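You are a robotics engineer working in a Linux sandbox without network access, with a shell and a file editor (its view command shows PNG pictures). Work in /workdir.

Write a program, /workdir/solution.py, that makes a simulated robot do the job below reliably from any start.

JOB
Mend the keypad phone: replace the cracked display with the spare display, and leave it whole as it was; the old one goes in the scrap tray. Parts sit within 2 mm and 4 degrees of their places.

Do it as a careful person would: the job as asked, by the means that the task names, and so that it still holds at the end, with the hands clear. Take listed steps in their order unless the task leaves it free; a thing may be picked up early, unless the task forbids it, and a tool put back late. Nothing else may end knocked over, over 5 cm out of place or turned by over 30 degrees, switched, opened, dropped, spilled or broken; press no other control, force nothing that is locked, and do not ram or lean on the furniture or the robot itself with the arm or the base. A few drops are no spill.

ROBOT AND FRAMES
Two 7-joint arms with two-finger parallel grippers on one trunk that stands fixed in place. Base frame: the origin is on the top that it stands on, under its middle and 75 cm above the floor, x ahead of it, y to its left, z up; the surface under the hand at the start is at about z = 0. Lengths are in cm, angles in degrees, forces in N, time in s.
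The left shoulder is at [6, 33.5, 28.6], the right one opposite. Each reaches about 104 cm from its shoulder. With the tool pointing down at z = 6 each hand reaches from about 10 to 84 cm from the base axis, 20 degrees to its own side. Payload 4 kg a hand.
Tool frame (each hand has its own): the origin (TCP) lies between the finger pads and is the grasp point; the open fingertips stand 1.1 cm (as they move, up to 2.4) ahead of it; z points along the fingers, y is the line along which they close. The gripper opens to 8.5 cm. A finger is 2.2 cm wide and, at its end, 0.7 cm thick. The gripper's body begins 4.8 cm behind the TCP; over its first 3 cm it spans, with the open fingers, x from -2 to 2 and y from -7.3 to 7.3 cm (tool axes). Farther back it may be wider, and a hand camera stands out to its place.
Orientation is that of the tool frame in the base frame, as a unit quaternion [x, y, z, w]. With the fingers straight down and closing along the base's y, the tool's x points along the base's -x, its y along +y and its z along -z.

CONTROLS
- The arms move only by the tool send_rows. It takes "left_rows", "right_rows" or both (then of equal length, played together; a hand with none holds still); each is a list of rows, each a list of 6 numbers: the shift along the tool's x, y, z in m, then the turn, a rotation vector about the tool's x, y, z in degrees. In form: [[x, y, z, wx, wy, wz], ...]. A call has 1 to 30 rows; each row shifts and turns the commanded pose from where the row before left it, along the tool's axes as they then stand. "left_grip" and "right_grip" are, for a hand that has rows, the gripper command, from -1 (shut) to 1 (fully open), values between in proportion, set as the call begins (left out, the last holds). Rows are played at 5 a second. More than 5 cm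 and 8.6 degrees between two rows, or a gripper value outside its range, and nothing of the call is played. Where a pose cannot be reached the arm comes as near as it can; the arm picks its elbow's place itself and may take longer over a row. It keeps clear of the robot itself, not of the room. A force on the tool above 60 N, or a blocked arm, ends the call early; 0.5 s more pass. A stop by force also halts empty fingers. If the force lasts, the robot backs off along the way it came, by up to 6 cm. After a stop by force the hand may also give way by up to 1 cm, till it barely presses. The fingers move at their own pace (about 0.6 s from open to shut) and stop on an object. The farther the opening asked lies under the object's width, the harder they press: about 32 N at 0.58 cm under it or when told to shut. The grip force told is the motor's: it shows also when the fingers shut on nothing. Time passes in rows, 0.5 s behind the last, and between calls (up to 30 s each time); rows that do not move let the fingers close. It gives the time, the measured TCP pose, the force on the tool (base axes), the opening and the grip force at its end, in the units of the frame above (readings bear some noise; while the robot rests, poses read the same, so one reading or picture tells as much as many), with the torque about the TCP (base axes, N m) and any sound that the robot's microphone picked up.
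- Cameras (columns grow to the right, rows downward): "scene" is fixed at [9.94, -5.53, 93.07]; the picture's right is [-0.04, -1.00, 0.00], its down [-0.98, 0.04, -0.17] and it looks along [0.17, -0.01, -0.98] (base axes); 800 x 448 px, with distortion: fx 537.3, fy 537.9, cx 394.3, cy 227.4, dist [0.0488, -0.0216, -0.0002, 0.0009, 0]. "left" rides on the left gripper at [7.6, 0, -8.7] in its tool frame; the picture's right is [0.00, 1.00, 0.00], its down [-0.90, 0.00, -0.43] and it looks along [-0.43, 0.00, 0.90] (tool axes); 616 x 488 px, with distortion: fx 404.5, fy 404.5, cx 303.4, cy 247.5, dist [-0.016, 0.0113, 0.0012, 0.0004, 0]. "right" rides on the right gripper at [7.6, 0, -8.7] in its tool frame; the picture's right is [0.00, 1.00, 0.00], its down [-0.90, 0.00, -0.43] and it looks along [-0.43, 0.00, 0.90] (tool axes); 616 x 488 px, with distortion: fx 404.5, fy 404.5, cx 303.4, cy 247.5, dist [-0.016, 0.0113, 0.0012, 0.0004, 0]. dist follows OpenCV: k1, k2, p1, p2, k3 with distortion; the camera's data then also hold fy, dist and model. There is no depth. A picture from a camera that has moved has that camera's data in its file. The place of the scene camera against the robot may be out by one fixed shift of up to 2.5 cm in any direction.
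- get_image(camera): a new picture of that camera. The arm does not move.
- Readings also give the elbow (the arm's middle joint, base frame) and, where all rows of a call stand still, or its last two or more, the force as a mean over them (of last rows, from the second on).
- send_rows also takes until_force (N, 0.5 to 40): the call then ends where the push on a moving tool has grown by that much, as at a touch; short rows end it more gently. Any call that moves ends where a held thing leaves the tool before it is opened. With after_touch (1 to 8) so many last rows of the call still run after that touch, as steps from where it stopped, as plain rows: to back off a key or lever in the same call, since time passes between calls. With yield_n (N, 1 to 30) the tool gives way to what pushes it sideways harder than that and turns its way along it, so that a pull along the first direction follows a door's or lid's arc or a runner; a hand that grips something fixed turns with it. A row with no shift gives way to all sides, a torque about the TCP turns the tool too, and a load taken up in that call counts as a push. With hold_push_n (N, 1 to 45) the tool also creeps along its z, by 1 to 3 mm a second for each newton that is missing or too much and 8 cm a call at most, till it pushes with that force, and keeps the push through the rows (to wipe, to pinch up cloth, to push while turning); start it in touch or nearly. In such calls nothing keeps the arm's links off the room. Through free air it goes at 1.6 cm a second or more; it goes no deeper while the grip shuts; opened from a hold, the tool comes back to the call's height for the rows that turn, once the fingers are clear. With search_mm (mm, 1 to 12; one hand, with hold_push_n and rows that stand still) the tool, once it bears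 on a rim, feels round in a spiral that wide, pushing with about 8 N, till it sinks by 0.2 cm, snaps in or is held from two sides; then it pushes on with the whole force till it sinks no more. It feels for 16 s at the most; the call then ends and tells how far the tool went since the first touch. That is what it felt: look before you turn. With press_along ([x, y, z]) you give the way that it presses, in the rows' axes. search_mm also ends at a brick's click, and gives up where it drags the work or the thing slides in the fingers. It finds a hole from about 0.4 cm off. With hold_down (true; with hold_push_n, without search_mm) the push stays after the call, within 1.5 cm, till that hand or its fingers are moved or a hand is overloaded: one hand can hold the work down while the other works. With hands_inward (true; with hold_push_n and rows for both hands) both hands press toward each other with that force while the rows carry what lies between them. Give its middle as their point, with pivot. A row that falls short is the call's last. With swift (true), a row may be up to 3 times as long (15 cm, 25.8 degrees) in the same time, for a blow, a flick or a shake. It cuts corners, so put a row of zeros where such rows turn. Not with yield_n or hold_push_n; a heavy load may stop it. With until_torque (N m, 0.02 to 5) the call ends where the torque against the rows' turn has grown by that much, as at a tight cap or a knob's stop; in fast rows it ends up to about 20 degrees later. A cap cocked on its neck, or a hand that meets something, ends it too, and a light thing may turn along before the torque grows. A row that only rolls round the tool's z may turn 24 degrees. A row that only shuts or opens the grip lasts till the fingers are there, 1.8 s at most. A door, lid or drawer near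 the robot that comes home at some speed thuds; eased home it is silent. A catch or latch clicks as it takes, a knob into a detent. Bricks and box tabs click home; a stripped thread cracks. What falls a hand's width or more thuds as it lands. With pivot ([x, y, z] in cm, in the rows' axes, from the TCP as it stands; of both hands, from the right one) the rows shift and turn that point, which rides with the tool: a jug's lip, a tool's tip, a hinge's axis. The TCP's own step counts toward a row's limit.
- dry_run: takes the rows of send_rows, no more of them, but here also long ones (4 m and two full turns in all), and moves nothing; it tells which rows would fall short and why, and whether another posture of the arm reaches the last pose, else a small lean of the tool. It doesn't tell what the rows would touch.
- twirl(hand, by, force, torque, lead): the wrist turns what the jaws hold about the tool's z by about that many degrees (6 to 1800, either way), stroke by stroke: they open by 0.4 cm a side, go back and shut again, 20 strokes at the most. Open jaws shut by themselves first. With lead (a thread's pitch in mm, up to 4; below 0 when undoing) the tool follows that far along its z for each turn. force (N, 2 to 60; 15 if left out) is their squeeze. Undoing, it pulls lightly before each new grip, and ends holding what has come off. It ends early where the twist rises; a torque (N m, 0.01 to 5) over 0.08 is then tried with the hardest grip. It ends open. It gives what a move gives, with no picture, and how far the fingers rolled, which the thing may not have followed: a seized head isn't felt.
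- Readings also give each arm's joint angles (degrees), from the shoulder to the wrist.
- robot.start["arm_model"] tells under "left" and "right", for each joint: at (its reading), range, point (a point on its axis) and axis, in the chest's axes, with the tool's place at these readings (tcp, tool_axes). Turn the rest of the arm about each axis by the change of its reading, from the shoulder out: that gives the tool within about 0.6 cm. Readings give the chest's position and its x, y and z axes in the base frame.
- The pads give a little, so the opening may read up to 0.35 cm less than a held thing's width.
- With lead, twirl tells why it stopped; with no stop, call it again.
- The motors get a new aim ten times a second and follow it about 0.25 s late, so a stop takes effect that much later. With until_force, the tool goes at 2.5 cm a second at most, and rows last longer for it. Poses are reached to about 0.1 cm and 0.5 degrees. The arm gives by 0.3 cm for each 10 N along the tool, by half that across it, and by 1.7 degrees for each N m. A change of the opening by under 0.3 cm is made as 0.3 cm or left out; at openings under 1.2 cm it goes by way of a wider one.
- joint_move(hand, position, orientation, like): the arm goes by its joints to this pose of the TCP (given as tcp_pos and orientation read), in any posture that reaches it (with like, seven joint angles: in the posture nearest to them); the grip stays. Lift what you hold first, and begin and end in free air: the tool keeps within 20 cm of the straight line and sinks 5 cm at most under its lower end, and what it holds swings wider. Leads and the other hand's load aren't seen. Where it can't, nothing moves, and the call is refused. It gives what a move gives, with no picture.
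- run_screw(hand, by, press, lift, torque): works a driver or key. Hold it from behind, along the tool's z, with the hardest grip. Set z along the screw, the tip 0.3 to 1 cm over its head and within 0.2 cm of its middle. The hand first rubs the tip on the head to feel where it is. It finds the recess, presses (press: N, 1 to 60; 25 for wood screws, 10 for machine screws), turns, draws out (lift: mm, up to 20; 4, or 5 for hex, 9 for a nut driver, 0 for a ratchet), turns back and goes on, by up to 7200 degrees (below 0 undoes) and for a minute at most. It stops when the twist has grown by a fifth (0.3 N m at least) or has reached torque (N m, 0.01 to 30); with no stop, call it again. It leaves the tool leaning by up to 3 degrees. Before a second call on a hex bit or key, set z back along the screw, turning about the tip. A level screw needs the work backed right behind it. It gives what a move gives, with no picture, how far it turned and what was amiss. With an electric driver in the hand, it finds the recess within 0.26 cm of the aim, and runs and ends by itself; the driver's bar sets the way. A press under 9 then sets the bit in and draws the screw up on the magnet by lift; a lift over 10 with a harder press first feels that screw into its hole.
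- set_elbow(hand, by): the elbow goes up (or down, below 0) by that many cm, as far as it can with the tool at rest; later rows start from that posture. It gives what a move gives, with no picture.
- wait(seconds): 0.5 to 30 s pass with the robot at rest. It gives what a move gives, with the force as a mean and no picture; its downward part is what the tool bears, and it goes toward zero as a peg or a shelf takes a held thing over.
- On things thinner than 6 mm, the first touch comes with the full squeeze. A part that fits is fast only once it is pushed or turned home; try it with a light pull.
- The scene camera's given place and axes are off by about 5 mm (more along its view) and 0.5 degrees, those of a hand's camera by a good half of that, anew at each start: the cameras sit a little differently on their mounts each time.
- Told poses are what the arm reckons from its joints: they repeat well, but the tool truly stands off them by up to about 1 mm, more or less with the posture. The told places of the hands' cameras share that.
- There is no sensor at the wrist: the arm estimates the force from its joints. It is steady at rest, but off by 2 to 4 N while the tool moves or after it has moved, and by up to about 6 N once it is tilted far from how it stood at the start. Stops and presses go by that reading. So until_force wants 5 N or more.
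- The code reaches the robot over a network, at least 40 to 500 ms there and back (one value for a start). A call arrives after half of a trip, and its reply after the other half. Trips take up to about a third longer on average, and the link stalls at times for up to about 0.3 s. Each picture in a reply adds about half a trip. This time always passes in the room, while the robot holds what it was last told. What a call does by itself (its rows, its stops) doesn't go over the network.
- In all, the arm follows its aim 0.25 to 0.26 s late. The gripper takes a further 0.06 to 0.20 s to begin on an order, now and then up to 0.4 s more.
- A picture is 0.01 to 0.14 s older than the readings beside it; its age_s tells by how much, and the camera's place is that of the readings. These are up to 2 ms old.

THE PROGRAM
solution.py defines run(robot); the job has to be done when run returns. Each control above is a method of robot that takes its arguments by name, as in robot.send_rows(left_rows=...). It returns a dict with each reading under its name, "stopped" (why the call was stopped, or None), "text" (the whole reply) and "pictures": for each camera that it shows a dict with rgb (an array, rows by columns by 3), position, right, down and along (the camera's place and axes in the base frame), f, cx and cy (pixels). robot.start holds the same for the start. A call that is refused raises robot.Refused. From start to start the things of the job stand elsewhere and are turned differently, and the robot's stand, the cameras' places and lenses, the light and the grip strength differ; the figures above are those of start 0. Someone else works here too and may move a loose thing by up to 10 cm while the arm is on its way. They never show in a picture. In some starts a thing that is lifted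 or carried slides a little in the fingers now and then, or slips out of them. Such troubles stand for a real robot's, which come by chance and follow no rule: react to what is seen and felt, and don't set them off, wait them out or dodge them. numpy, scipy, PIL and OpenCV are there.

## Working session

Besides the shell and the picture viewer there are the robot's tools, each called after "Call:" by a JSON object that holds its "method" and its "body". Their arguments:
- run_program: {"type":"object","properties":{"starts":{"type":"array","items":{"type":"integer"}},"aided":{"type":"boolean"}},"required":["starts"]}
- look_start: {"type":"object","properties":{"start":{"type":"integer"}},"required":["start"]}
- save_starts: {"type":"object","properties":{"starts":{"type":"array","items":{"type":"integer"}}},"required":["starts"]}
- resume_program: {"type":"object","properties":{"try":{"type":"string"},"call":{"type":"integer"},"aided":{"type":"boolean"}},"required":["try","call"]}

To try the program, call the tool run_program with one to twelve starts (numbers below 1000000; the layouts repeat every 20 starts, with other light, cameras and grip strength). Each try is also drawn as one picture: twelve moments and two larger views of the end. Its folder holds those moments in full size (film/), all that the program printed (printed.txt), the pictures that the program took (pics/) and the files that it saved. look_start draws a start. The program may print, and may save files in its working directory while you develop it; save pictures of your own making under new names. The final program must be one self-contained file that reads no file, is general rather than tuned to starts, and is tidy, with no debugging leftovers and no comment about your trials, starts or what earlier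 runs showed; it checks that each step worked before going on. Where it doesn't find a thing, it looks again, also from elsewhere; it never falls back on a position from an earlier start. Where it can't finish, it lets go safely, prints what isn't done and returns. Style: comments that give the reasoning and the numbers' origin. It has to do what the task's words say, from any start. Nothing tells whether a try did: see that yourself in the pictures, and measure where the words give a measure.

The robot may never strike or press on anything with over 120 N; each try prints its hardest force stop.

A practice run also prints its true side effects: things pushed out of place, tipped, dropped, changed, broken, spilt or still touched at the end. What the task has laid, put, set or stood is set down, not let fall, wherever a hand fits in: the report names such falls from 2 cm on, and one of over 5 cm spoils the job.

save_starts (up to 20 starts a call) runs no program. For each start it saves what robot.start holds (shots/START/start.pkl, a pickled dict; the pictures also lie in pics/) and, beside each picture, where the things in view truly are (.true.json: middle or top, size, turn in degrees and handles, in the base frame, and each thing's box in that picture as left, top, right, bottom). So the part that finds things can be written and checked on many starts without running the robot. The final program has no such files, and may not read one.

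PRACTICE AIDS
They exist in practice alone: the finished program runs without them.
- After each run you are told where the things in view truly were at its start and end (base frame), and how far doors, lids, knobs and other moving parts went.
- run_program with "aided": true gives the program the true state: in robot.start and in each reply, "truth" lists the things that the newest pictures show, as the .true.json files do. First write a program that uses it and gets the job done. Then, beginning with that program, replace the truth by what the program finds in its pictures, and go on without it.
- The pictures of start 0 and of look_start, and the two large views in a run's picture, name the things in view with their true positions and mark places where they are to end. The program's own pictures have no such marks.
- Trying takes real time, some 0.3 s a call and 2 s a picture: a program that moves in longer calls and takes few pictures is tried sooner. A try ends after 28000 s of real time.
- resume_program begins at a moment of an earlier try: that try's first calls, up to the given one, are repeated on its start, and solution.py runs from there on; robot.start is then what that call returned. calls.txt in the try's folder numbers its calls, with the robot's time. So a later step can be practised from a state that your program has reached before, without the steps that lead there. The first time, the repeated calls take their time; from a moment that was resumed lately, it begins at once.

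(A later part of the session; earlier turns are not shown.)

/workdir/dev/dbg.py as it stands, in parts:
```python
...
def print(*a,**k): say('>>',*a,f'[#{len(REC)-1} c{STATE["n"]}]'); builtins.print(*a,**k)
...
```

```bash
cd /workdir && grep -E "STEP|>>|at grip|gripped|hold|lowered|located|<" runs/029_start56/log.txt | cut -c1-150 | grep -B5 -A2 -E "^>>" | head -130
```

```text
  located cover [37.419 21.014  1.762  0.165 -0.07  -0.491] TRUE [37.4, 21.0, 1.4] 0 t0
STEP take off the keypad [call 44 t 65.0]
  located keypad [26.206 -5.01   2.729 -0.179  0.27  -0.273] TRUE [26.2, -5.0, 2.3] 0 t0
  at grip 0 0 0 [ 0.026 -0.05  -0.102  0.229  0.114  0.186] False [0.1 1.2 0.3]
  gripped 2.84 1.3 [1.4 2.  7.7]
>> take off the keypad: the fingers closed badly on the keypad [#15 c51]
STEP take off the keypad [call 51 t 77.2]
  located keypad [26.18  -5.08   2.723 -0.278  0.16  -0.029] TRUE [26.2, -5.0, 2.3] 0 t0
--
STEP put the cracked display in the scrap tray [call 88 t 120.2]
  located cracked display [31.466 -4.984  2.384 -0.281  0.382  0.003] TRUE [31.5, -5.0, 2.2] 0 t0
  at grip 0 0 0 [ 0.016 -0.016 -0.016  0.344 -0.115 -0.226] False [0.  1.7 0.7]
  gripped 3.6 41.6 [1.2 1.6 3. ]
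  hold [-0.009 -0.001 -0.117 -0.179  0.446 -0.089] 3.6  TRUE [31.4, -5.0, 3.6] 0 t0
>> put the cracked display in the scrap tray: the cracked display slipped out of the fingers [#27 c102]
STEP put the cracked display in the scrap tray [call 102 t 139.2]
  located cracked display [ 32.629 -14.4     0.447   0.057   0.283  -9.535] TRUE [32.6, -14.4, 0.2] -9 t0
  at grip 0 0 0.12 [-0.018 -0.038  0.027 -0.124 -0.105 -0.132] False [2.6 1.1 2.6]
  gripped 3.6 42.3 [2.6 1.6 5.5]
  hold [-0.06  -0.002 -0.091  0.824  0.327 -0.076] 3.6  TRUE [32.6, -14.5, 3.6] -9 t1
>> put the cracked display in the scrap tray: the cracked display slipped out of the fingers [#32 c118]
STEP put the cracked display in the scrap tray [call 118 t 160.6]
STEP fit the spare display [call 123 t 165.5]
  located spare display [28.616 11.407  1.603 -0.079  0.081 -0.452] TRUE [28.6, 11.5, 1.3] 0 t0
  at grip 0 0 0 [ 0.026 -0.047 -0.047 -0.115  0.    -0.108] False [0.  1.8 2.4]
  gripped 2.84 1.0 [1.  2.6 2.2]
>> fit the spare display: the fingers closed badly on the spare display [#35 c129]
STEP fit the spare display [call 129 t 175.3]
  located spare display [28.6   11.852  1.54  -0.017  0.264 -0.937] TRUE [28.6, 11.9, 1.3] -1 t0
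  at grip 1 0 0 [-0.018  0.01   0.085 -0.244 -0.079 -0.127] False [1.3 1.5 0.6]
  gripped 4.39 41.9 [1.3 1.5 1.4]
>> fit the spare display: the spare display slipped out of the fingers [#36 c138]
STEP fit the spare display [call 138 t 188.7]
  located spare display [28.413 11.87   1.55  -0.171  0.205 -0.831] TRUE [28.4, 11.9, 1.3] -1 t0
--
STEP fit the cover [call 208 t 279.9]
  located cover [37.46  20.933  1.756 -0.157 -0.225 -0.182] TRUE [37.4, 20.9, 1.4] 0 t0
  at grip 0 0 0 [-0.02   0.007  0.066  0.229 -0.115 -0.297] False [1.6 0.5 0. ]
  gripped 5.0 41.5 [ 1.  -0.1  1.2]
  hold [-0.06   0.016  0.107 -1.381  0.016 -0.329] 5.0  TRUE [37.3, 21.0, 3.8] 0 t0
>> fit the cover: the cover slipped out of the fingers [#59 c218]
STEP fit the cover [call 218 t 296.1]
  located cover [28.779 -4.563  2.864 -8.484 -0.177  0.668] TRUE [28.7, -4.6, 2.5] 1 t8
  at grip 1 0 0 [-0.004 -0.003 -0.307 -0.222 -0.055 -0.017] False [0.6 0.6 5.6]
  gripped 0.49 40.5 [0.7 0.8 5.6]
  hold [-0.012 -0.022 -0.197  0.503  0.242  0.02 ] 0.49  TRUE [28.8, -4.6, 4.2] 1 t7
>> fit the cover: the cover slipped out of the fingers [#62 c234]
STEP fit the cover [call 234 t 316.1]
  located cover [ 30.537  -0.118   1.67  -21.968   0.205  -0.146] TRUE [30.5, -0.3, 1.3] 0 t22
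  at grip 1 0 0 [ 0.002 -0.004 -0.44  -0.067  0.019 -0.035] True [0.8 1.1 2.2]
>> fit the cover: a finger landed on something beside the cover [#64 c243]
STEP fit the keypad [call 243 t 331.5]
  located cover [ 30.497  -0.109   1.692 -22.158   0.367  -0.123] TRUE [30.5, -0.3, 1.3] 0 t22
  at grip 2 0 0 [-0.007 -0.006 -0.197  0.101 -0.09   0.244] True [0.  2.3 1. ]
  gripped 0.56 40.6 [0.4 2.1 0. ]
  hold [ 0.033 -0.018 -0.184  0.068 -0.105 -0.16 ] 0.56  TRUE [30.5, -0.2, 4.7] 0 t22
>> fit the keypad: the cover slipped out of the fingers [#66 c255]
STEP fit the keypad [call 255 t 347.5]
  located cover [37.305 19.751  1.762  0.078 -0.074  1.905] TRUE [37.2, 19.8, 1.4] 2 t0
--
  hold [ 0.019 -0.004  0.016  0.267  0.136 -0.057] 5.0  TRUE [28.8, -5.0, 3.8] 0 t0
  hold [ 0.019  0.005  0.028 -0.206 -0.259 -0.146] 5.0  TRUE [28.9, -5.0, 2.9] 0 t0
  hold [ 0.013  0.006  0.05  -0.383 -0.062 -0.161] 5.0  TRUE [28.9, -5.0, 2.4] 0 t1
    < heard: snap >
  located cover [28.876 -5.023  2.606  0.178  0.195  0.159] TRUE [28.8, -5.0, 2.2] 0 t0
>> The phone is whole again with the spare display, and the cracked one is in the scrap tray. [#78 c301]
```

```bash
cd /workdir && sed -n '/STEP put the cracked/,/STEP fit the bezel/p' runs/029_start58/log.txt | grep -E "STEP|>>|at grip|gripped|hold|lowered|located|<|TRAY|TOUCH|CHECK|mv" | cut -c1-150 | sed -n '12,60p'; sed -n '/STEP fit the spare/,/STEP fit the bezel/p' runs/029_start58/log.txt | grep -E "TOUCH|CHECK|on phone"
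```

```text
  gripped 3.61 34.7 [ 1.  -0.3  6.6]
      mv [ 0.001  0.001 -1.    -0.     0.    -0.   ] err [-0.036  0.001  0.054  0.147 -0.264  0.151] [ 1.2 -1.   0.2] 
      mv [-0.026  0.001 -0.701  0.103 -0.185  0.106] err [ 0.019 -0.08  -0.061  0.115 -0.001 -0.   ] [ 0.4 -1.1 -0.4] 
  hold [-0.034 -0.005 -0.165  0.487  0.157  0.206] 3.61  TRUE [31.5, -5.1, 3.7] -1 t0
>> put the cracked display in the scrap tray: the cracked display slipped out of the fingers [#26 c95]
STEP put the cracked display in the scrap tray [call 95 t 120.0]
      mv [ 0.006 -0.012 -4.762 -0.     0.     0.   ] err [-0.028 -0.005 -0.018  0.034  0.109 -0.   ] [ 0.3 -0.4  0.1] 
      mv [ -1.514  -0.469   0.081  -0.116  -0.151 -34.66 ] err [ 0.044 -0.057 -0.015 -0.115 -0.344  0.   ] [-0.4 -0.1  0.7] 
    #27 c98 TRAY ['0.98/1.00', '0.41/0.82', '0.08/1.00']
      mv [-0.027  0.021  0.004  0.034  0.103 -0.   ] err [-0.012 -0.032  0.005 -0.115 -0.229 -0.115] [-1.  -0.3  0.9] 
    #28 c100 TRAY ['0.98/1.00', '0.38/0.80', '0.09/1.00']
      mv [-0.864  1.27   0.     0.034  0.069  0.034] err [ 0.004  0.067  0.045 -0.     0.229 -0.115] [-0.4 -0.8 -0.2] 
      mv [-0.839  7.266  3.83  -0.007 -0.069 11.956] err [ 0.051  0.03  -0.049  0.     0.     0.252] [-0.1 -2.   0.4] 
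  located cracked display [ 25.267 -16.427   0.334   0.015   0.255 -11.981] TRUE [25.2, -16.4, 0.2] -12 t0
      mv [-0.04  -0.062  3.442  0.    -0.    -0.016] err [ 0.017  0.095  0.234  0.012  0.114 -0.047] [ 1.1 -1.6 -0.8] 
      mv [-0.017 -0.095 -0.234 -0.012 -0.114  0.047] err [ 0.046 -0.156 -0.116 -0.114  0.012  0.079] [1.2 0.1 0.3] 
      mv [-0.046  0.156  0.117  0.114 -0.012 -0.079] err [-0.005  0.039 -0.006 -0.114  0.012  0.079] [ 0.5 -1.5 -0.1] 
      mv [ 0.001 -0.012  1.042  0.034 -0.004 -0.024] err [-0.092  0.016 -0.596  0.558 -0.174  0.193] [ 1.9 -0.6 -0.1] STOP
  at grip 0 0 0.12 [-0.092  0.016 -0.476  0.558 -0.174  0.193] True [ 1.9 -0.6 -0.1]
>> put the cracked display in the scrap tray: a finger landed on something beside the cracked display [#30 c108]
STEP put the cracked display in the scrap tray [call 108 t 135.3]
      mv [-0.023 -0.075 -7.695 -0.    -0.    -0.   ] err [ 0.073  0.005  0.005 -0.    -0.    -0.   ] [-0.1 -0.8 -1.3] 
      mv [ -0.058  -8.675   0.063  -0.574   0.115 -12.174] err [-0.064 -0.104 -0.045 -0.458  0.344 -0.344] [-0.6  0.  -0.6] 
>>   !! MOVED scrap tray [21.8, -25.4, 1.1] [21.8, -27.6, 1.1] -77.0 [#30 c111]
    #31 c111 TRAY ['0.98/1.00', '0.48/0.79', '0.11/1.00']
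      mv [ 0.558 -0.127  0.014  0.138 -0.103  0.103] err [-0.053  0.015 -0.045 -0.458  0.229 -0.344] [-0.3 -0.9 -0.3] 
    #32 c113 TRAY ['0.98/1.00', '0.16/1.00', '0.11/0.96']
      mv [-2.244  8.631  3.876  0.13  -0.083 12.084] err [-0.003  0.048 -0.119 -0.036 -0.342 -0.047] [ 0.4 -1.3  0.4] 
  located cracked display [ 25.263 -16.405   0.32   -0.133   0.344 -11.974] TRUE [25.2, -16.4, 0.2] -12 t0
      mv [  0.01    0.005   0.037  -0.072   0.089 -89.993] err [ 0.057 -0.091 -0.12  -0.106 -0.233  0.116] [ 1.4 -0.5  0.2] 
      mv [-0.013  0.025  3.581  0.032  0.07  -0.035] err [-0.003 -0.038  0.065 -0.106 -0.233  0.044] [ 0.2 -3.   0. ] 
      mv [ 0.002  0.011  0.92   0.032  0.07  -0.013] err [-0.031 -0.022 -0.055 -0.017 -0.161  0.044] [-0.4 -1.3  1.6] 
  at grip 1 0 0.12 [-0.031 -0.022  0.065 -0.017 -0.161  0.044] False [-0.4 -1.3  1.6]
  gripped 4.4 36.2 [-0.9  0.7  6. ]
      mv [-0.001  0.    -1.     0.     0.    -0.   ] err [ 0.023  0.098  0.102  0.077 -0.041  0.031] [ 0.1 -1.7  1. ] 
      mv [ 0.013  0.068 -2.636  0.054 -0.028  0.022] err [ 0.013  0.059  0.097 -0.072  0.089  0.   ] [ 0.4 -0.6 -0.1] 
  hold [ 0.004  0.053 -0.016 -0.538  0.123  0.074] 4.4  TRUE [25.1, -16.4, 3.5] -12 t0
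      mv [11.681  0.952  0.018  0.206 -0.428 25.787] err [ 0.054 -0.018  0.036  0.128  0.023 -0.116] [-0.1 -2.   0.7] 
  hold [ 0.006  0.045 -0.003 -0.562  0.29   0.184] 4.4  TRUE [21.8, -27.6, 3.5] -38 t0
    #35 c124 TRAY ['0.97/0.76', '0.22/0.77', '0.18/0.75']
      mv [-0.047  0.014  2.328  0.128 -0.031  0.127] err [-0.013 -0.028  0.069 -0.142 -0.004 -0.258] [ 0.3 -0.6 -0.1] 
      mv [0.015 0.013 1.132 0.042 0.001 0.077] err [ 0.003 -0.035 -0.574 -0.19   0.1    0.152] [ 0.6 -1.   1. ] STOP
  lowered True [ 0.009 -0.032  0.026 -0.19   0.1    0.152] [ 0.6 -1.   1. ]
      mv [-0.068 -0.007 -7.456 -0.     0.     0.   ] err [-0.054  0.029 -0.073 -0.     0.     0.   ] [ 0.  -0.4 -0.6] 
      mv [-2.724  0.598 -0.186  0.119  0.474 51.951] err [-0.02   0.039 -0.035 -0.    -0.229 -0.115] [ 0.  -0.7 -1.3] 
    #36 c130 TRAY ['0.98/1.00', '0.11/1.00', '0.12/0.96']
      mv [ 0.02  -0.016  0.01   0.     0.069  0.034] err [ 0.015  0.013 -0.025 -0.    -0.229 -0.344] [ 0.  -0.5 -1.5] 
    #37 c132 TRAY ['0.98/1.00', '0.14/0.96', '0.13/1.00']
STEP fit the spare display [call 132 t 166.3]
  on phone [-0.05  -0.033  1.542 -0.132  0.038  0.12 ] phone [28.832 -5.04   1.973  0.12   0.11  -0.013]
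  on phone [-0.024 -0.062  0.708 -0.139 -0.111  0.13 ] phone [28.862 -5.013  1.936  0.103  0.135 -0.031]
  on phone [-0.028 -0.017  0.33  -0.057 -0.122  0.144] phone [28.858 -5.03   1.933  0.07   0.126 -0.02 ]
  TOUCH spare display 0.033 [0.327 0.324 0.337 0.333] True
  on phone [ 0.034  0.187  0.001  2.013  0.241 -0.366] phone [28.853 -4.996  1.955  0.068  0.085  0.059]
  CHECK spare display 0.202 [0.011 0.145 0.001 0.134]
  on phone [ 0.037  0.19  -0.002  1.92   0.188 -0.278] phone [28.832 -5.013  1.928  0.045  0.077  0.041]
  CHECK spare display 0.202 [0.009 0.137 0.003 0.13 ]
  on phone [-0.035  0.017  1.43   0.158  0.129 -0.355] phone [28.833 -4.989  1.949  0.059  0.074  0.114]
  on phone [-0.029  0.005  0.73  -0.111  0.074 -0.069] phone [28.86  -4.987  1.948  0.085  0.119  0.161]
  on phone [-0.01  -0.02   0.137  0.008  0.083 -0.046] phone [28.856 -4.99   1.926  0.089  0.006  0.161]
  TOUCH spare display 0.021 [0.14  0.141 0.134 0.134] True
  on phone [ 0.017 -0.002 -0.054  0.226  0.261 -0.35 ] phone [28.884 -4.976  1.958  0.048  0.03   0.114]
  CHECK spare display 0.028 [0.013 0.035 0.002 0.023]
```

```bash
cd /workdir && for r in runs/029_*; do echo "$r: $(grep -E 'TOUCH|CHECK' $r/log.txt | awk '{printf "%s%s ", substr($1,1,1), substr($2,1,2)}')"; done; echo; grep -h -E "TOUCH spare" runs/029*/log.txt | cut -c1-70;  grep -h -E "CHECK (spare|cover|bezel|keypad)" runs/029*/log.txt | sort | cut -c1-70 | awk '{print}' | python3 -c "
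import sys,re,numpy as np
d={}
for l in sys.stdin:
    n=l.split()[1]; v=[float(x) for x in re.findall(r'-?\d+\.\d*',l)]
    d.setdefault(n,[]).append((v[0],round(max(v[1:]),3)))
for n in d: print(n,sorted(d[n],key=lambda x:x[1]))
"
```

```text
runs/029_start43: Tsp Csp Tbe Cbe Tke Cke Tco Cco 
runs/029_start44: Tsp Csp Cbe Tbe Cbe Tke Tke Cke Tco Cco 
runs/029_start45: Tsp Csp Tbe Cbe Cbe Tke Cke Tco Cco Cco Cco Cco Cco Cco Cco Cco Cco Cke Tco Cco Cco 
runs/029_start46: Tsp Csp Tbe Cbe Cbe Tke Cke Tco Cco 
runs/029_start47: Tsp Csp Tbe Cbe Cbe Tke Cke Tco Cco Cco 
runs/029_start49: Tsp Csp Tbe Cbe Cbe Tke Cke Tco Cco 
runs/029_start50: Tsp Tsp Csp Tbe Cbe Cbe Tke Cke Tco Cco 
runs/029_start52: Tsp Csp Tbe Tbe Cbe Tke Cke Tco Cco 
runs/029_start54: Tsp Tsp Csp Tbe Cbe Cbe Tke Tke Cke Tco Cco 
runs/029_start56: Tsp Tsp Csp Tbe Cbe Cbe Tke Cke Cco Cke Tco Cco 
runs/029_start57: Tsp Csp Tbe Cbe Tke Cke Tco Cco 
runs/029_start58: Tsp Csp Csp Tsp Csp Tbe Cbe Tke Cke Tco Cco 

  TOUCH spare display 0.027 [0.258 0.257 0.239 0.238] True
  TOUCH spare display 0.02 [0.202 0.214 0.21  0.221] True
  TOUCH spare display 0.01 [0.239 0.251 0.246 0.258] True
  TOUCH spare display 0.015 [0.282 0.269 0.294 0.281] True
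  TOUCH spare display 0.036 [0.214 0.207 0.223 0.216] True
  TOUCH spare display 0.039 [0.299 0.298 0.314 0.312] True
  TOUCH spare display 0.05 [0.218 0.232 0.214 0.228] True
  TOUCH spare display 0.023 [0.25  0.249 0.251 0.251] True
  TOUCH spare display 0.015 [0.332 0.335 0.336 0.339] True
  TOUCH spare display 0.066 [0.269 0.264 0.269 0.264] True
  TOUCH spare display 0.035 [0.269 0.262 0.267 0.26 ] True
  TOUCH spare display 0.089 [0.308 0.306 0.324 0.322] True
  TOUCH spare display 0.021 [0.323 0.32  0.296 0.293] True
  TOUCH spare display 0.041 [0.331 0.334 0.335 0.338] True
  TOUCH spare display 0.033 [0.327 0.324 0.337 0.333] True
  TOUCH spare display 0.021 [0.14  0.141 0.134 0.134] True
bezel [(0.053, -0.012), (0.005, -0.003), (0.011, 0.002), (0.004, 0.005), (0.004, 0.008), (0.014, 0.011), (0.011, 0.012), (0.014, 0.013), (0.02, 0.015), (0.009, 0.018), (0.018, 0.02), (0.006, 0.022), (0.062, 0.11), (0.026, 0.111), (0.045, 0.116), (0.037, 0.12), (0.029, 0.122), (0.032, 0.123), (0.045, 0.13), (0.792, 0.451)]
cover [(0.024, -0.006), (0.026, 0.018), (0.057, 0.019), (0.078, 0.022), (0.03, 0.028), (0.034, 0.029), (0.042, 0.033), (0.029, 0.038), (0.047, 0.048), (0.054, 0.049), (0.063, 0.051), (0.035, 0.065), (0.024, 0.07), (0.023, 0.072), (0.025, 0.076), (0.024, 0.081), (0.016, 0.089), (0.055, 0.09), (0.034, 0.094), (0.025, 0.095), (0.031, 0.098), (0.026, 0.102), (0.04, 0.106), (0.558, 0.746)]
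keypad [(0.016, -0.03), (0.029, -0.026), (0.051, -0.018), (0.062, -0.009), (0.048, -0.008), (0.025, 0.007), (0.032, 0.01), (0.034, 0.011), (0.007, 0.014), (0.017, 0.015), (0.035, 0.016), (0.032, 0.018), (0.028, 0.029), (0.055, 0.055)]
spare [(0.013, 0.004), (0.042, 0.004), (0.027, 0.006), (0.082, 0.02), (0.035, 0.022), (0.046, 0.024), (0.011, 0.027), (0.014, 0.032), (0.048, 0.032), (0.028, 0.035), (0.034, 0.036), (0.005, 0.041), (0.202, 0.137), (0.202, 0.145)]
```

```bash
cd /workdir && for r in runs/029_*; do sed -n '/STEP fit the spare/,/STEP fit the bezel/p' $r/log.txt | grep -E "located|at grip|gripped|hold|TOUCH" | awk '!/hold/ || !h++' | head -5 | sed -E 's/spare display//; s/TRUE.*//' | tr -s ' ' | tr '\n' ' ' | cut -c1-260; echo; done
```

```text
 located [24.532 11.594 1.47 0.248 -0.087 -2.555]   at grip 0 0 0 [ 0.012 -0.015 -0.01 -0.115 0.003 -0.148] False [ 1.2 -0.5 0.4]  gripped 3.6 24.4 [ 1.3 -0.5 0.6]  hold [ 0. -0.007 0.049 1.911 -0.275 -0.162] 3.6   TOUCH 0.027 [0.258 0.257 0.239 0.238] True 

 located [19.043 9.087 1.527 -0.163 0.026 0.008]   at grip 0 0 0 [ 0.043 -0.017 0.067 0. -0.115 0.123] False [-0.4 -1.9 2.1]  gripped 3.61 32.1 [-0.2 -2. 2.2]  hold [ 0.033 -0.007 0.055 1.302 0.005 -0.005] 3.61   TOUCH 0.02 [0.202 0.214 0.21 0.221] True 

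 located [20.856 6.425 1.528 0.028 0.088 17.273]   at grip 0 0 0 [-0.005 0.035 -0.002 0.079 0.244 0.024] False [ 0.5 -1.4 0.9]  gripped 3.59 34.6 [ 0.5 -1.4 1.1]  hold [ 0.013 -0.01 0.06 2.478 -0.101 0.019] 3.59   TOUCH 0.01 [0.239 0.251 0.246 0.258] True 

 located [ 20.375 11.876 1.546 0.058 -0.221 -25.035]   at grip 0 0 0 [ 0.006 0.002 0.006 -0.249 -0.062 0.147] False [-1.1 -1. 0.7]  gripped 3.58 24.4 [-1.3 -0.7 0.8]  hold [-0.032 -0.005 0.077 2.228 -0.017 0.03 ] 3.58   TOUCH 0.015 [0.282 0.269 0.294 0.281] Tr

 located [25.341 6.314 1.447 -0.343 0.119 -1.339]   at grip 0 0 0 [-0.059 0.027 -0.083 -0.116 -0.113 0.151] False [-0.2 1. 0.3]  gripped 3.6 19.9 [0.1 0.8 0.1]  hold [-0.096 -0.011 0.047 1.938 0.198 0.04 ] 3.6   TOUCH 0.036 [0.214 0.207 0.223 0.216] True 

 located [19.748 5.241 1.581 -0.201 0.01 3.655]   at grip 0 0 0 [-0.095 0.053 0.001 0.114 0.004 0.104] False [1.5 0.3 0.8]  gripped 3.58 32.6 [1.7 0.3 0.8]  hold [-0.108 -0.011 0.083 3.38 0.042 0.057] 3.58   TOUCH 0.039 [0.299 0.298 0.314 0.312] True 

 located [ 19.602 14.805 1.495 -0.339 0.415 -31.346]   at grip 0 0 0 [ 0.06 0.075 -0.055 0.11 -0.031 -0.242] False [-1.1 -0.4 1. ]  gripped 3.6 39.9 [-1.2 -0.5 1.2]  hold [ 0.067 -0.006 0.047 3.015 0.324 -0.31 ] 3.6   TOUCH 0.05 [0.218 0.232 0.214 0.228] True 

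 located [24.367 8.224 1.542 -0.255 0.05 12.19 ]   at grip 0 0 0 [ 0.009 0.039 0.012 -0.33 -0.15 -0.098] False [-0.4 0.5 1.9]  gripped 3.59 33.4 [-0.5 0.8 2.1]  hold [-0.026 -0.012 0.081 3.859 0.122 -0.049] 3.59   TOUCH 0.015 [0.332 0.335 0.336 0.339] True 

 located [22.185 7.352 1.484 0.024 0.04 -6.865]   at grip 0 0 0 [ 0.003 -0.022 0.064 -0.114 0.007 0.131] False [-0.2 0.5 0.5]  gripped 3.6 35.2 [0.8 0.5 0.6]  hold [ 0.002 0.002 0.106 -1.353 0.088 -0.358] 3.6   TOUCH 0.066 [0.269 0.264 0.269 0.264] True 

 located [28.616 11.407 1.603 -0.079 0.081 -0.452]   at grip 0 0 0 [ 0.026 -0.047 -0.047 -0.115 0. -0.108] False [0. 1.8 2.4]  gripped 2.84 1.0 [1. 2.6 2.2]  located [28.6 11.852 1.54 -0.017 0.264 -0.937]   at grip 1 0 0 [-0.018 0.01 0.085 -0.244 -0.079 -0.127

 located [ 27.209 10.979 1.504 0.291 -0.03 -16.441]   at grip 0 0 0 [-0.035 -0.01 0.054 0.113 -0.016 0.24 ] False [-0.4 -0.9 -0.3]  gripped 3.59 25.2 [-0.5 -0.8 0. ]  hold [-0.045 0.005 0.15 -2.385 0.201 -0.094] 3.59   TOUCH 0.041 [0.331 0.334 0.335 0.338] Tru

 located [21.628 10.641 1.455 0.074 0.245 9.225]   at grip 0 0 0 [ 0.028 0.004 0.005 -0. 0. -0.065] False [ 0.6 -1.7 -0.8]  gripped 3.61 36.0 [ 0.7 -1.7 -0.7]  hold [ 0.015 -0.014 0.108 3.255 0.111 -0.132] 3.61   TOUCH 0.033 [0.327 0.324 0.337 0.333] True 
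```

```bash
cd /workdir; ls; ls src dev; wc -l src/*; cat dev/build.sh; cat dev/ed.py; cat src/a_head.py src/b_models.py src/c_things.py
```

```text
__pycache__
dev
pics
runs
shots
solution.py
src
start0
dev:
ba.py
ba2.py
build.sh
cal.pkl
dbg.py
e1.py
e10.py
e11.py
e12.py
e13.py
e14.py
e2.py
e3.py
e4.py
e5.py
e6.py
e7.py
e8.py
e9.py
ed.py
f1.py
f2.py
f3.py
f4.py
f5.py
f6.py
f7.py
f8.py
g1.py
g2.py
g3.py
g4.py
g5.py
g6.py
geo.py
h1.py
h2.py
i1.py
i2.py
i3.py
layouts.pkl
lib0.py
lib1.py
mont.py
par.json
r1.py
resume.py
sh.py
use.py
v.py
x1.py
x2.py
x3.py

src:
a_head.py
b_models.py
c_things.py
d_view.py
e_hand.py
f_job.py
   61 src/a_head.py
   69 src/b_models.py
  118 src/c_things.py
  251 src/d_view.py
  165 src/e_hand.py
  515 src/f_job.py
 1179 total
#!/bin/bash
cd /workdir
if [ "$1" = final ]; then cat src/[a-z]_*.py | grep -v '#D$' > solution.py; else cat src/[a-z]_*.py dev/dbg.py $1 > solution.py; fi
python3 -m py_compile solution.py && wc -l solution.py
def sub(f,a,b,n=1):
    f={'a':'src/a_head.py','b':'src/b_models.py','c':'src/c_things.py','d':'src/d_view.py','e':'src/e_hand.py','f':'src/f_job.py'}.get(f,f)
    s=open(f).read(); assert a in s,(f,a); open(f,'w').write(s.replace(a,b,n))
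def between(f,a,b,new):
    f={'a':'src/a_head.py','b':'src/b_models.py','c':'src/c_things.py','d':'src/d_view.py','e':'src/e_hand.py','f':'src/f_job.py'}.get(f,f)
    s=open(f).read(); i=s.index(a); j=s.index(b,i) if b else len(s); open(f,'w').write(s[:i]+new+s[j:])
"""Mend the keypad phone: swap its cracked display for the spare one.

The phone is a stack: display, bezel (snaps on; its tongue lies under the
keypad), keypad, cover (snaps on).  The parts come off from the top and wait on
the parts mat, the cracked display goes into the scrap tray, and the stack is
built up again on the spare.

The seats leave only about 0.6 mm of play, far less than the cameras' errors.  So
every part has a drawn model that is fitted to the hand camera's picture, and a
part is steered onto its seat by where it and the phone lie in the same picture.

Lengths are in cm, angles in degrees, forces in N; a pose is a 4 x 4 matrix.
"""
import cv2
import numpy as np
from scipy.spatial.transform import Rotation


# ------------------------------------------------------------------ poses

def shift(x=0.0, y=0.0, z=0.0):
    pose = np.eye(4)
    pose[:3, 3] = x, y, z
    return pose


def turn(x=0.0, y=0.0, z=0.0):
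    """A turn about the origin, given as a rotation vector."""
    pose = np.eye(4)
    pose[:3, :3] = Rotation.from_rotvec([x, y, z], degrees=True).as_matrix()
    return pose


def inverse(pose):
    return np.linalg.inv(pose)


def carry(pose, points):
    return np.asarray(points, float) @ pose[:3, :3].T + pose[:3, 3]


def angles(pose):
    return Rotation.from_matrix(pose[:3, :3]).as_rotvec(degrees=True)


def yaw_of(pose):
    return np.degrees(np.arctan2(-pose[0, 1], pose[1, 1]))


def tilt_of(pose):
    return np.degrees(np.arccos(np.clip(abs(pose[2, 2]), 0, 1)))


def levelled(pose):
    return shift(*pose[:3, 3]) @ turn(z=yaw_of(pose))


def ramp(value, low, high):
    return np.clip((value - low) / (high - low), 0, 1)


# ------------------------------------------------------------------ what things look like

HUES = {"red": 2, "orange": 26, "yellow": 46, "green": 143}
COLOURS = list(HUES) + ["light", "dark", "any"]


def colour_shares(rgb):
    """How well each pixel fits each of COLOURS, from 0 to 1; the bare table is rgb (1, 1, 1)."""
    hsv = cv2.cvtColor(np.maximum(rgb, 1e-3).astype(np.float32), cv2.COLOR_RGB2HSV)
    hue, saturation, value = np.moveaxis(hsv, -1, 0)
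    vivid = ramp(saturation, 0.25, 0.45) * ramp(value, 0.12, 0.25)
    shares = [vivid * np.exp(-(((hue - own + 180) % 360 - 180) / (40 if name == "green" else 14)) ** 2)
              for name, own in HUES.items()]
    bright = ramp(value, 0.35, 0.6)
    return np.stack(shares + [(1 - vivid) * bright, (1 - vivid) * (1 - bright), np.ones_like(hue)])


class Model:
    """A thing's looks in its own frame (x along it, z = 0 on its top): edges, spots and patches of colour."""

    def __init__(self, length, width, height, slack=1.5):
        self.length, self.width, self.height = length, width, height
        self.slack = slack                  # px by which a true edge may miss the drawn one
        self.edges = np.zeros((0, 12))      # place, along, outward, wall's depth, inner and outer colour
        self.spots = np.zeros((0, 6))       # place, half length and width of its window, colour channel
        self.patches = np.zeros((0, 4))     # place, colour
        self.solids = [(-length / 2, length / 2, -width / 2, width / 2)]    # what hides the things under it

    def edge(self, start, end, outward, inner, outer="any", wall=0.0):
        """A straight edge.  Where the wall under it faces the camera, the wall's foot is the outline."""
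        start, end = np.array(start, float), np.array(end, float)
        length = np.linalg.norm(end - start)
        count = int(np.clip(length / 0.2, 2, 24))
        rows = [[*(start + (end - start) * (i + 0.5) / count), *((end - start) / length), *outward,
                 wall, COLOURS.index(inner), COLOURS.index(outer)] for i in range(count)]
        self.edges = np.vstack([self.edges, rows])

    def box(self, near, far, half, z, inner, outer="any", wall=0.0, corner=0.2, hole=False, sides="nfrl"):
        """The near, far, right and left edge of a rectangle or a hole, without its corners."""
        out = -1 if hole else 1
        for side, x, way in (("n", near, -out), ("f", far, out)):
            if side in sides:
                self.edge((x, corner - half, z), (x, half - corner, z), (way, 0, 0), inner, outer, wall)
        for side, y, way in (("r", -half, -out), ("l", half, out)):
            if side in sides:
                self.edge((near + corner, y, z), (far - corner, y, z), (0, way, 0), inner, outer, wall)

    def spot(self, place, half_length, half_width, channel):
        self.spots = np.vstack([self.spots, [*place, half_length, half_width, channel]])

    def patch(self, xs, ys, colour, z=0.0):
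        self.patches = np.vstack([self.patches, [[x, y, z, COLOURS.index(colour)] for x in xs for y in ys]])

    def add(self, other, pose):
        """Take in another model, shifted or stretched into this one's frame."""
        for kind in ("edges", "spots", "patches"):
            rows = getattr(other, kind).copy()
            rows[:, :3] = carry(pose, rows[:, :3])
            setattr(self, kind, np.vstack([getattr(self, kind), rows]))
        return self

    def corners(self):
        return block((-self.length / 2, self.length / 2), (-self.width / 2, self.width / 2), (-self.height, 0))


def block(xs, ys, zs):
    return np.array([[x, y, z] for x in xs for y in ys for z in zs], float)


# The figures below were measured on hand camera pictures of each part from several sides.  A
# part's x points from the keypad end of the phone (near) to its display end (far).

def draw_cover():
    cover = Model(11.6, 5.0, 0.8, slack=2)
    cover.box(-5.80, 5.80, 2.484, -0.07, "red", wall=0.8, corner=0.8)
    cover.box(-4.948, -0.327, 1.939, 0.0, "red", hole=True)             # window for the keys
    cover.box(0.791, 4.808, 1.959, 0.0, "red", wall=0.17, hole=True)    # window with the glass
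    cover.patch((-5.35, 0.0, 0.5, 5.1), (-1.5, -0.9, 0.9, 1.5), "red")
    cover.patch((-4, -2, 2, 4), (-2.2, 2.2), "red")
    cover.solids = [(-5.8, -4.9, -2.5, 2.5), (-0.3, 0.8, -2.5, 2.5), (4.8, 5.8, -2.5, 2.5),
                    (-5.8, 5.8, -2.5, -2.0), (-5.8, 5.8, 2.0, 2.5)]
    return cover


def draw_keypad():
    keypad = Model(5.3, 4.2, 0.72)
    signs = [[(-1.848, -1.275), (-1.847, 0.009), (-1.744, 1.292)],      # centroid of each key's white sign
             [(-0.917, -1.278), (-0.922, 0.008), (-0.869, 1.286)],
             [(0.001, -1.269), (0.012, 0.005), (-0.005, 1.274)],
             [(0.928, -1.291), (0.922, 0.001), (0.901, 1.290)],
             [(1.884, -1.270), (1.860, 0.025), (1.882, 1.285)]]
    for row in range(-2, 3):
        for column in range(-1, 2):
            x, y = 0.9 * row, 1.3 * column
            colour = ("red", "dark", "green")[column + 1] if row == 2 else "dark"
            keypad.spot((*signs[row + 2][column + 1], 0.0), 0.33, 0.42, 2)
            keypad.patch([x], [y - 0.42, y + 0.42], colour)
            if abs(row) == 2:
                end = 2.267 * row / 2
                keypad.edge((end, y - 0.42, -0.06), (end, y + 0.42, -0.06), (row / 2, 0, 0), colour, "light", 0.21)
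            if column:
                side = 1.875 * column
                keypad.edge((x - 0.22, side, -0.06), (x + 0.22, side, -0.06), (0, column, 0), colour, "light", 0.21)
    for colour, y in (("red", -1.3), ("green", 1.3)):                   # these tell which way round it lies
        keypad.patch((1.6, 2.1), (y - 0.42, y + 0.42), colour)
    keypad.patch((-2.47, 2.55), (-1.6, -0.8, 0, 0.8, 1.6), "light", z=-0.38)        # its white base
    keypad.patch((-1.35, -0.45, 0.45, 1.35), (-2.02, 2.02), "light", z=-0.38)
    return keypad


def draw_squeezed_keypad(squeeze, endwise):
    """A grip of 23 N makes the rubber 3.5 % narrower, one of 39 N 4.9 %; each % looks like 1 mm more distance."""
    stretch = np.ones(4)
    stretch[0 if endwise else 1] = 0.984 - 0.00085 * squeeze
    return Model(KEYPAD.length, KEYPAD.width, KEYPAD.height).add(KEYPAD, np.diag(stretch))


def draw_bezel():
    bezel = Model(5.05, 4.3, 0.44)
    bezel.box(-2.524, 2.524, 2.173, 0.0, "light", sides="frl")          # its bright walls mirror what is near
    bezel.box(-1.742, 1.984, 1.589, 0.0, "light", hole=True)
    bezel.edge((-3.03, -0.95, -0.4), (-3.03, 0.95, -0.4), (-1, 0, 0), "light")      # the tongue
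    bezel.patch((-2.8, -2.3, -1.95, 2.25), (-0.8, 0, 0.8), "light")
    bezel.patch((-1.5, 0, 1.5), (-1.88, 1.88), "light")
    bezel.solids = [(-3.05, 2.55, -2.2, 2.2)]
    return bezel


def draw_display():
    """Its outline is left out: in the phone the seat's white rim runs right beside it."""
    display = Model(4.4, 3.6, 0.39)
    display.box(-1.784, 2.080, 1.638, 0.0, "dark", "light")             # the screen
    display.box(-2.137, -1.889, 0.9, 0.0, "orange", "light", corner=0.1, sides="nf")    # the tab
    display.patch((-1.2, 0, 1.5), (-1.1, 0.3, 1.1), "dark")
    display.patch([-2.01], (-0.6, -0.3, 0, 0.3, 0.6), "orange")
    display.patch([-2.0], (-1.5, -1.2, 1.2, 1.5), "light")
    return display


def draw_board(pads):
    """The phone's green board; its frame is the phone's.  Without pads: only what shows beside a keypad."""
    board = Model(11.9, 5.0, 0.95)
    board.box(-5.591, 5.591, 2.25, -0.107, "green", "dark", corner=0.4, sides="n")
    board.box(-5.346, 5.346, 2.2, 0.066, "light", "green", wall=0.066, corner=0.3, sides="n")
    if pads:
        board.box(-5.263, -0.4, 2.129, 0.066, "light", "green", wall=0.066, corner=0.3, hole=True, sides="nrl")
        for x in -2.822 + 0.9 * np.arange(-2, 3):
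            for y in (-1.3, 0, 1.3):
                board.spot((x, y, 0.0), 0.42, 0.42, 0)
                board.patch([x], [y], "yellow")
            board.patch([x], (-0.65, 0.65), "green")
    return board


def draw_mat():
    mat = Model(20.0, 18.0, 0.3, slack=3)
    mat.box(-10, 10, 9, 0.0, "orange", wall=0.2, corner=1.0)
    for x in RIBS:                                                      # these tell which way round it lies
        mat.box(x - 0.4, x + 0.4, 8, RIB_HEIGHT, "orange", "orange", corner=0.5, sides="nf")
    mat.patch((-9, -2, 9), (-8, -4, 0, 4, 8), "orange")
    return mat


def draw_tray():
    tray = Model(11.0, 10.0, 2.2, slack=5)
    tray.box(-5.5, 5.5, 5.0, 0.0, "yellow", wall=2.1, corner=1.0)
    tray.patch((-3.5, 0, 3.5), (-3, 0, 3), "yellow", z=-1.8)
    return tray


def draw_fingers():
    """The outline of the fully open pads in the tool frame: 2.2 wide, tips 1.1 ahead of the TCP."""
    fingers = Model(2.2, 8.5, 3.73)
    for side in (-1, 1):
        y = 4.25 * side
        fingers.edge((0.6, y, 1.1), (-0.6, y, 1.1), (0, 0, 1), "dark")
        fingers.edge((-1.1, y, 0.5), (-1.1, y, -2.5), (-1, 0, 0), "dark")
        fingers.edge((0.951, y + 0.05 * side, 0.951), (0.951, y + 0.66 * side, 0.951), (1, 0, 1), "dark")
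        fingers.edge((-1.1, y + 0.03 * side, -2.632), (-1.1, y + 0.3 * side, -2.632), (-1, 0, -1), "dark")
    return fingers


RIBS, RIB_HEIGHT = (0.5, 3.2, 5.9), 0.75
COVER, KEYPAD, BEZEL, DISPLAY = draw_cover(), draw_keypad(), draw_bezel(), draw_display()
MAT, TRAY, FINGERS = draw_mat(), draw_tray(), draw_fingers()
```

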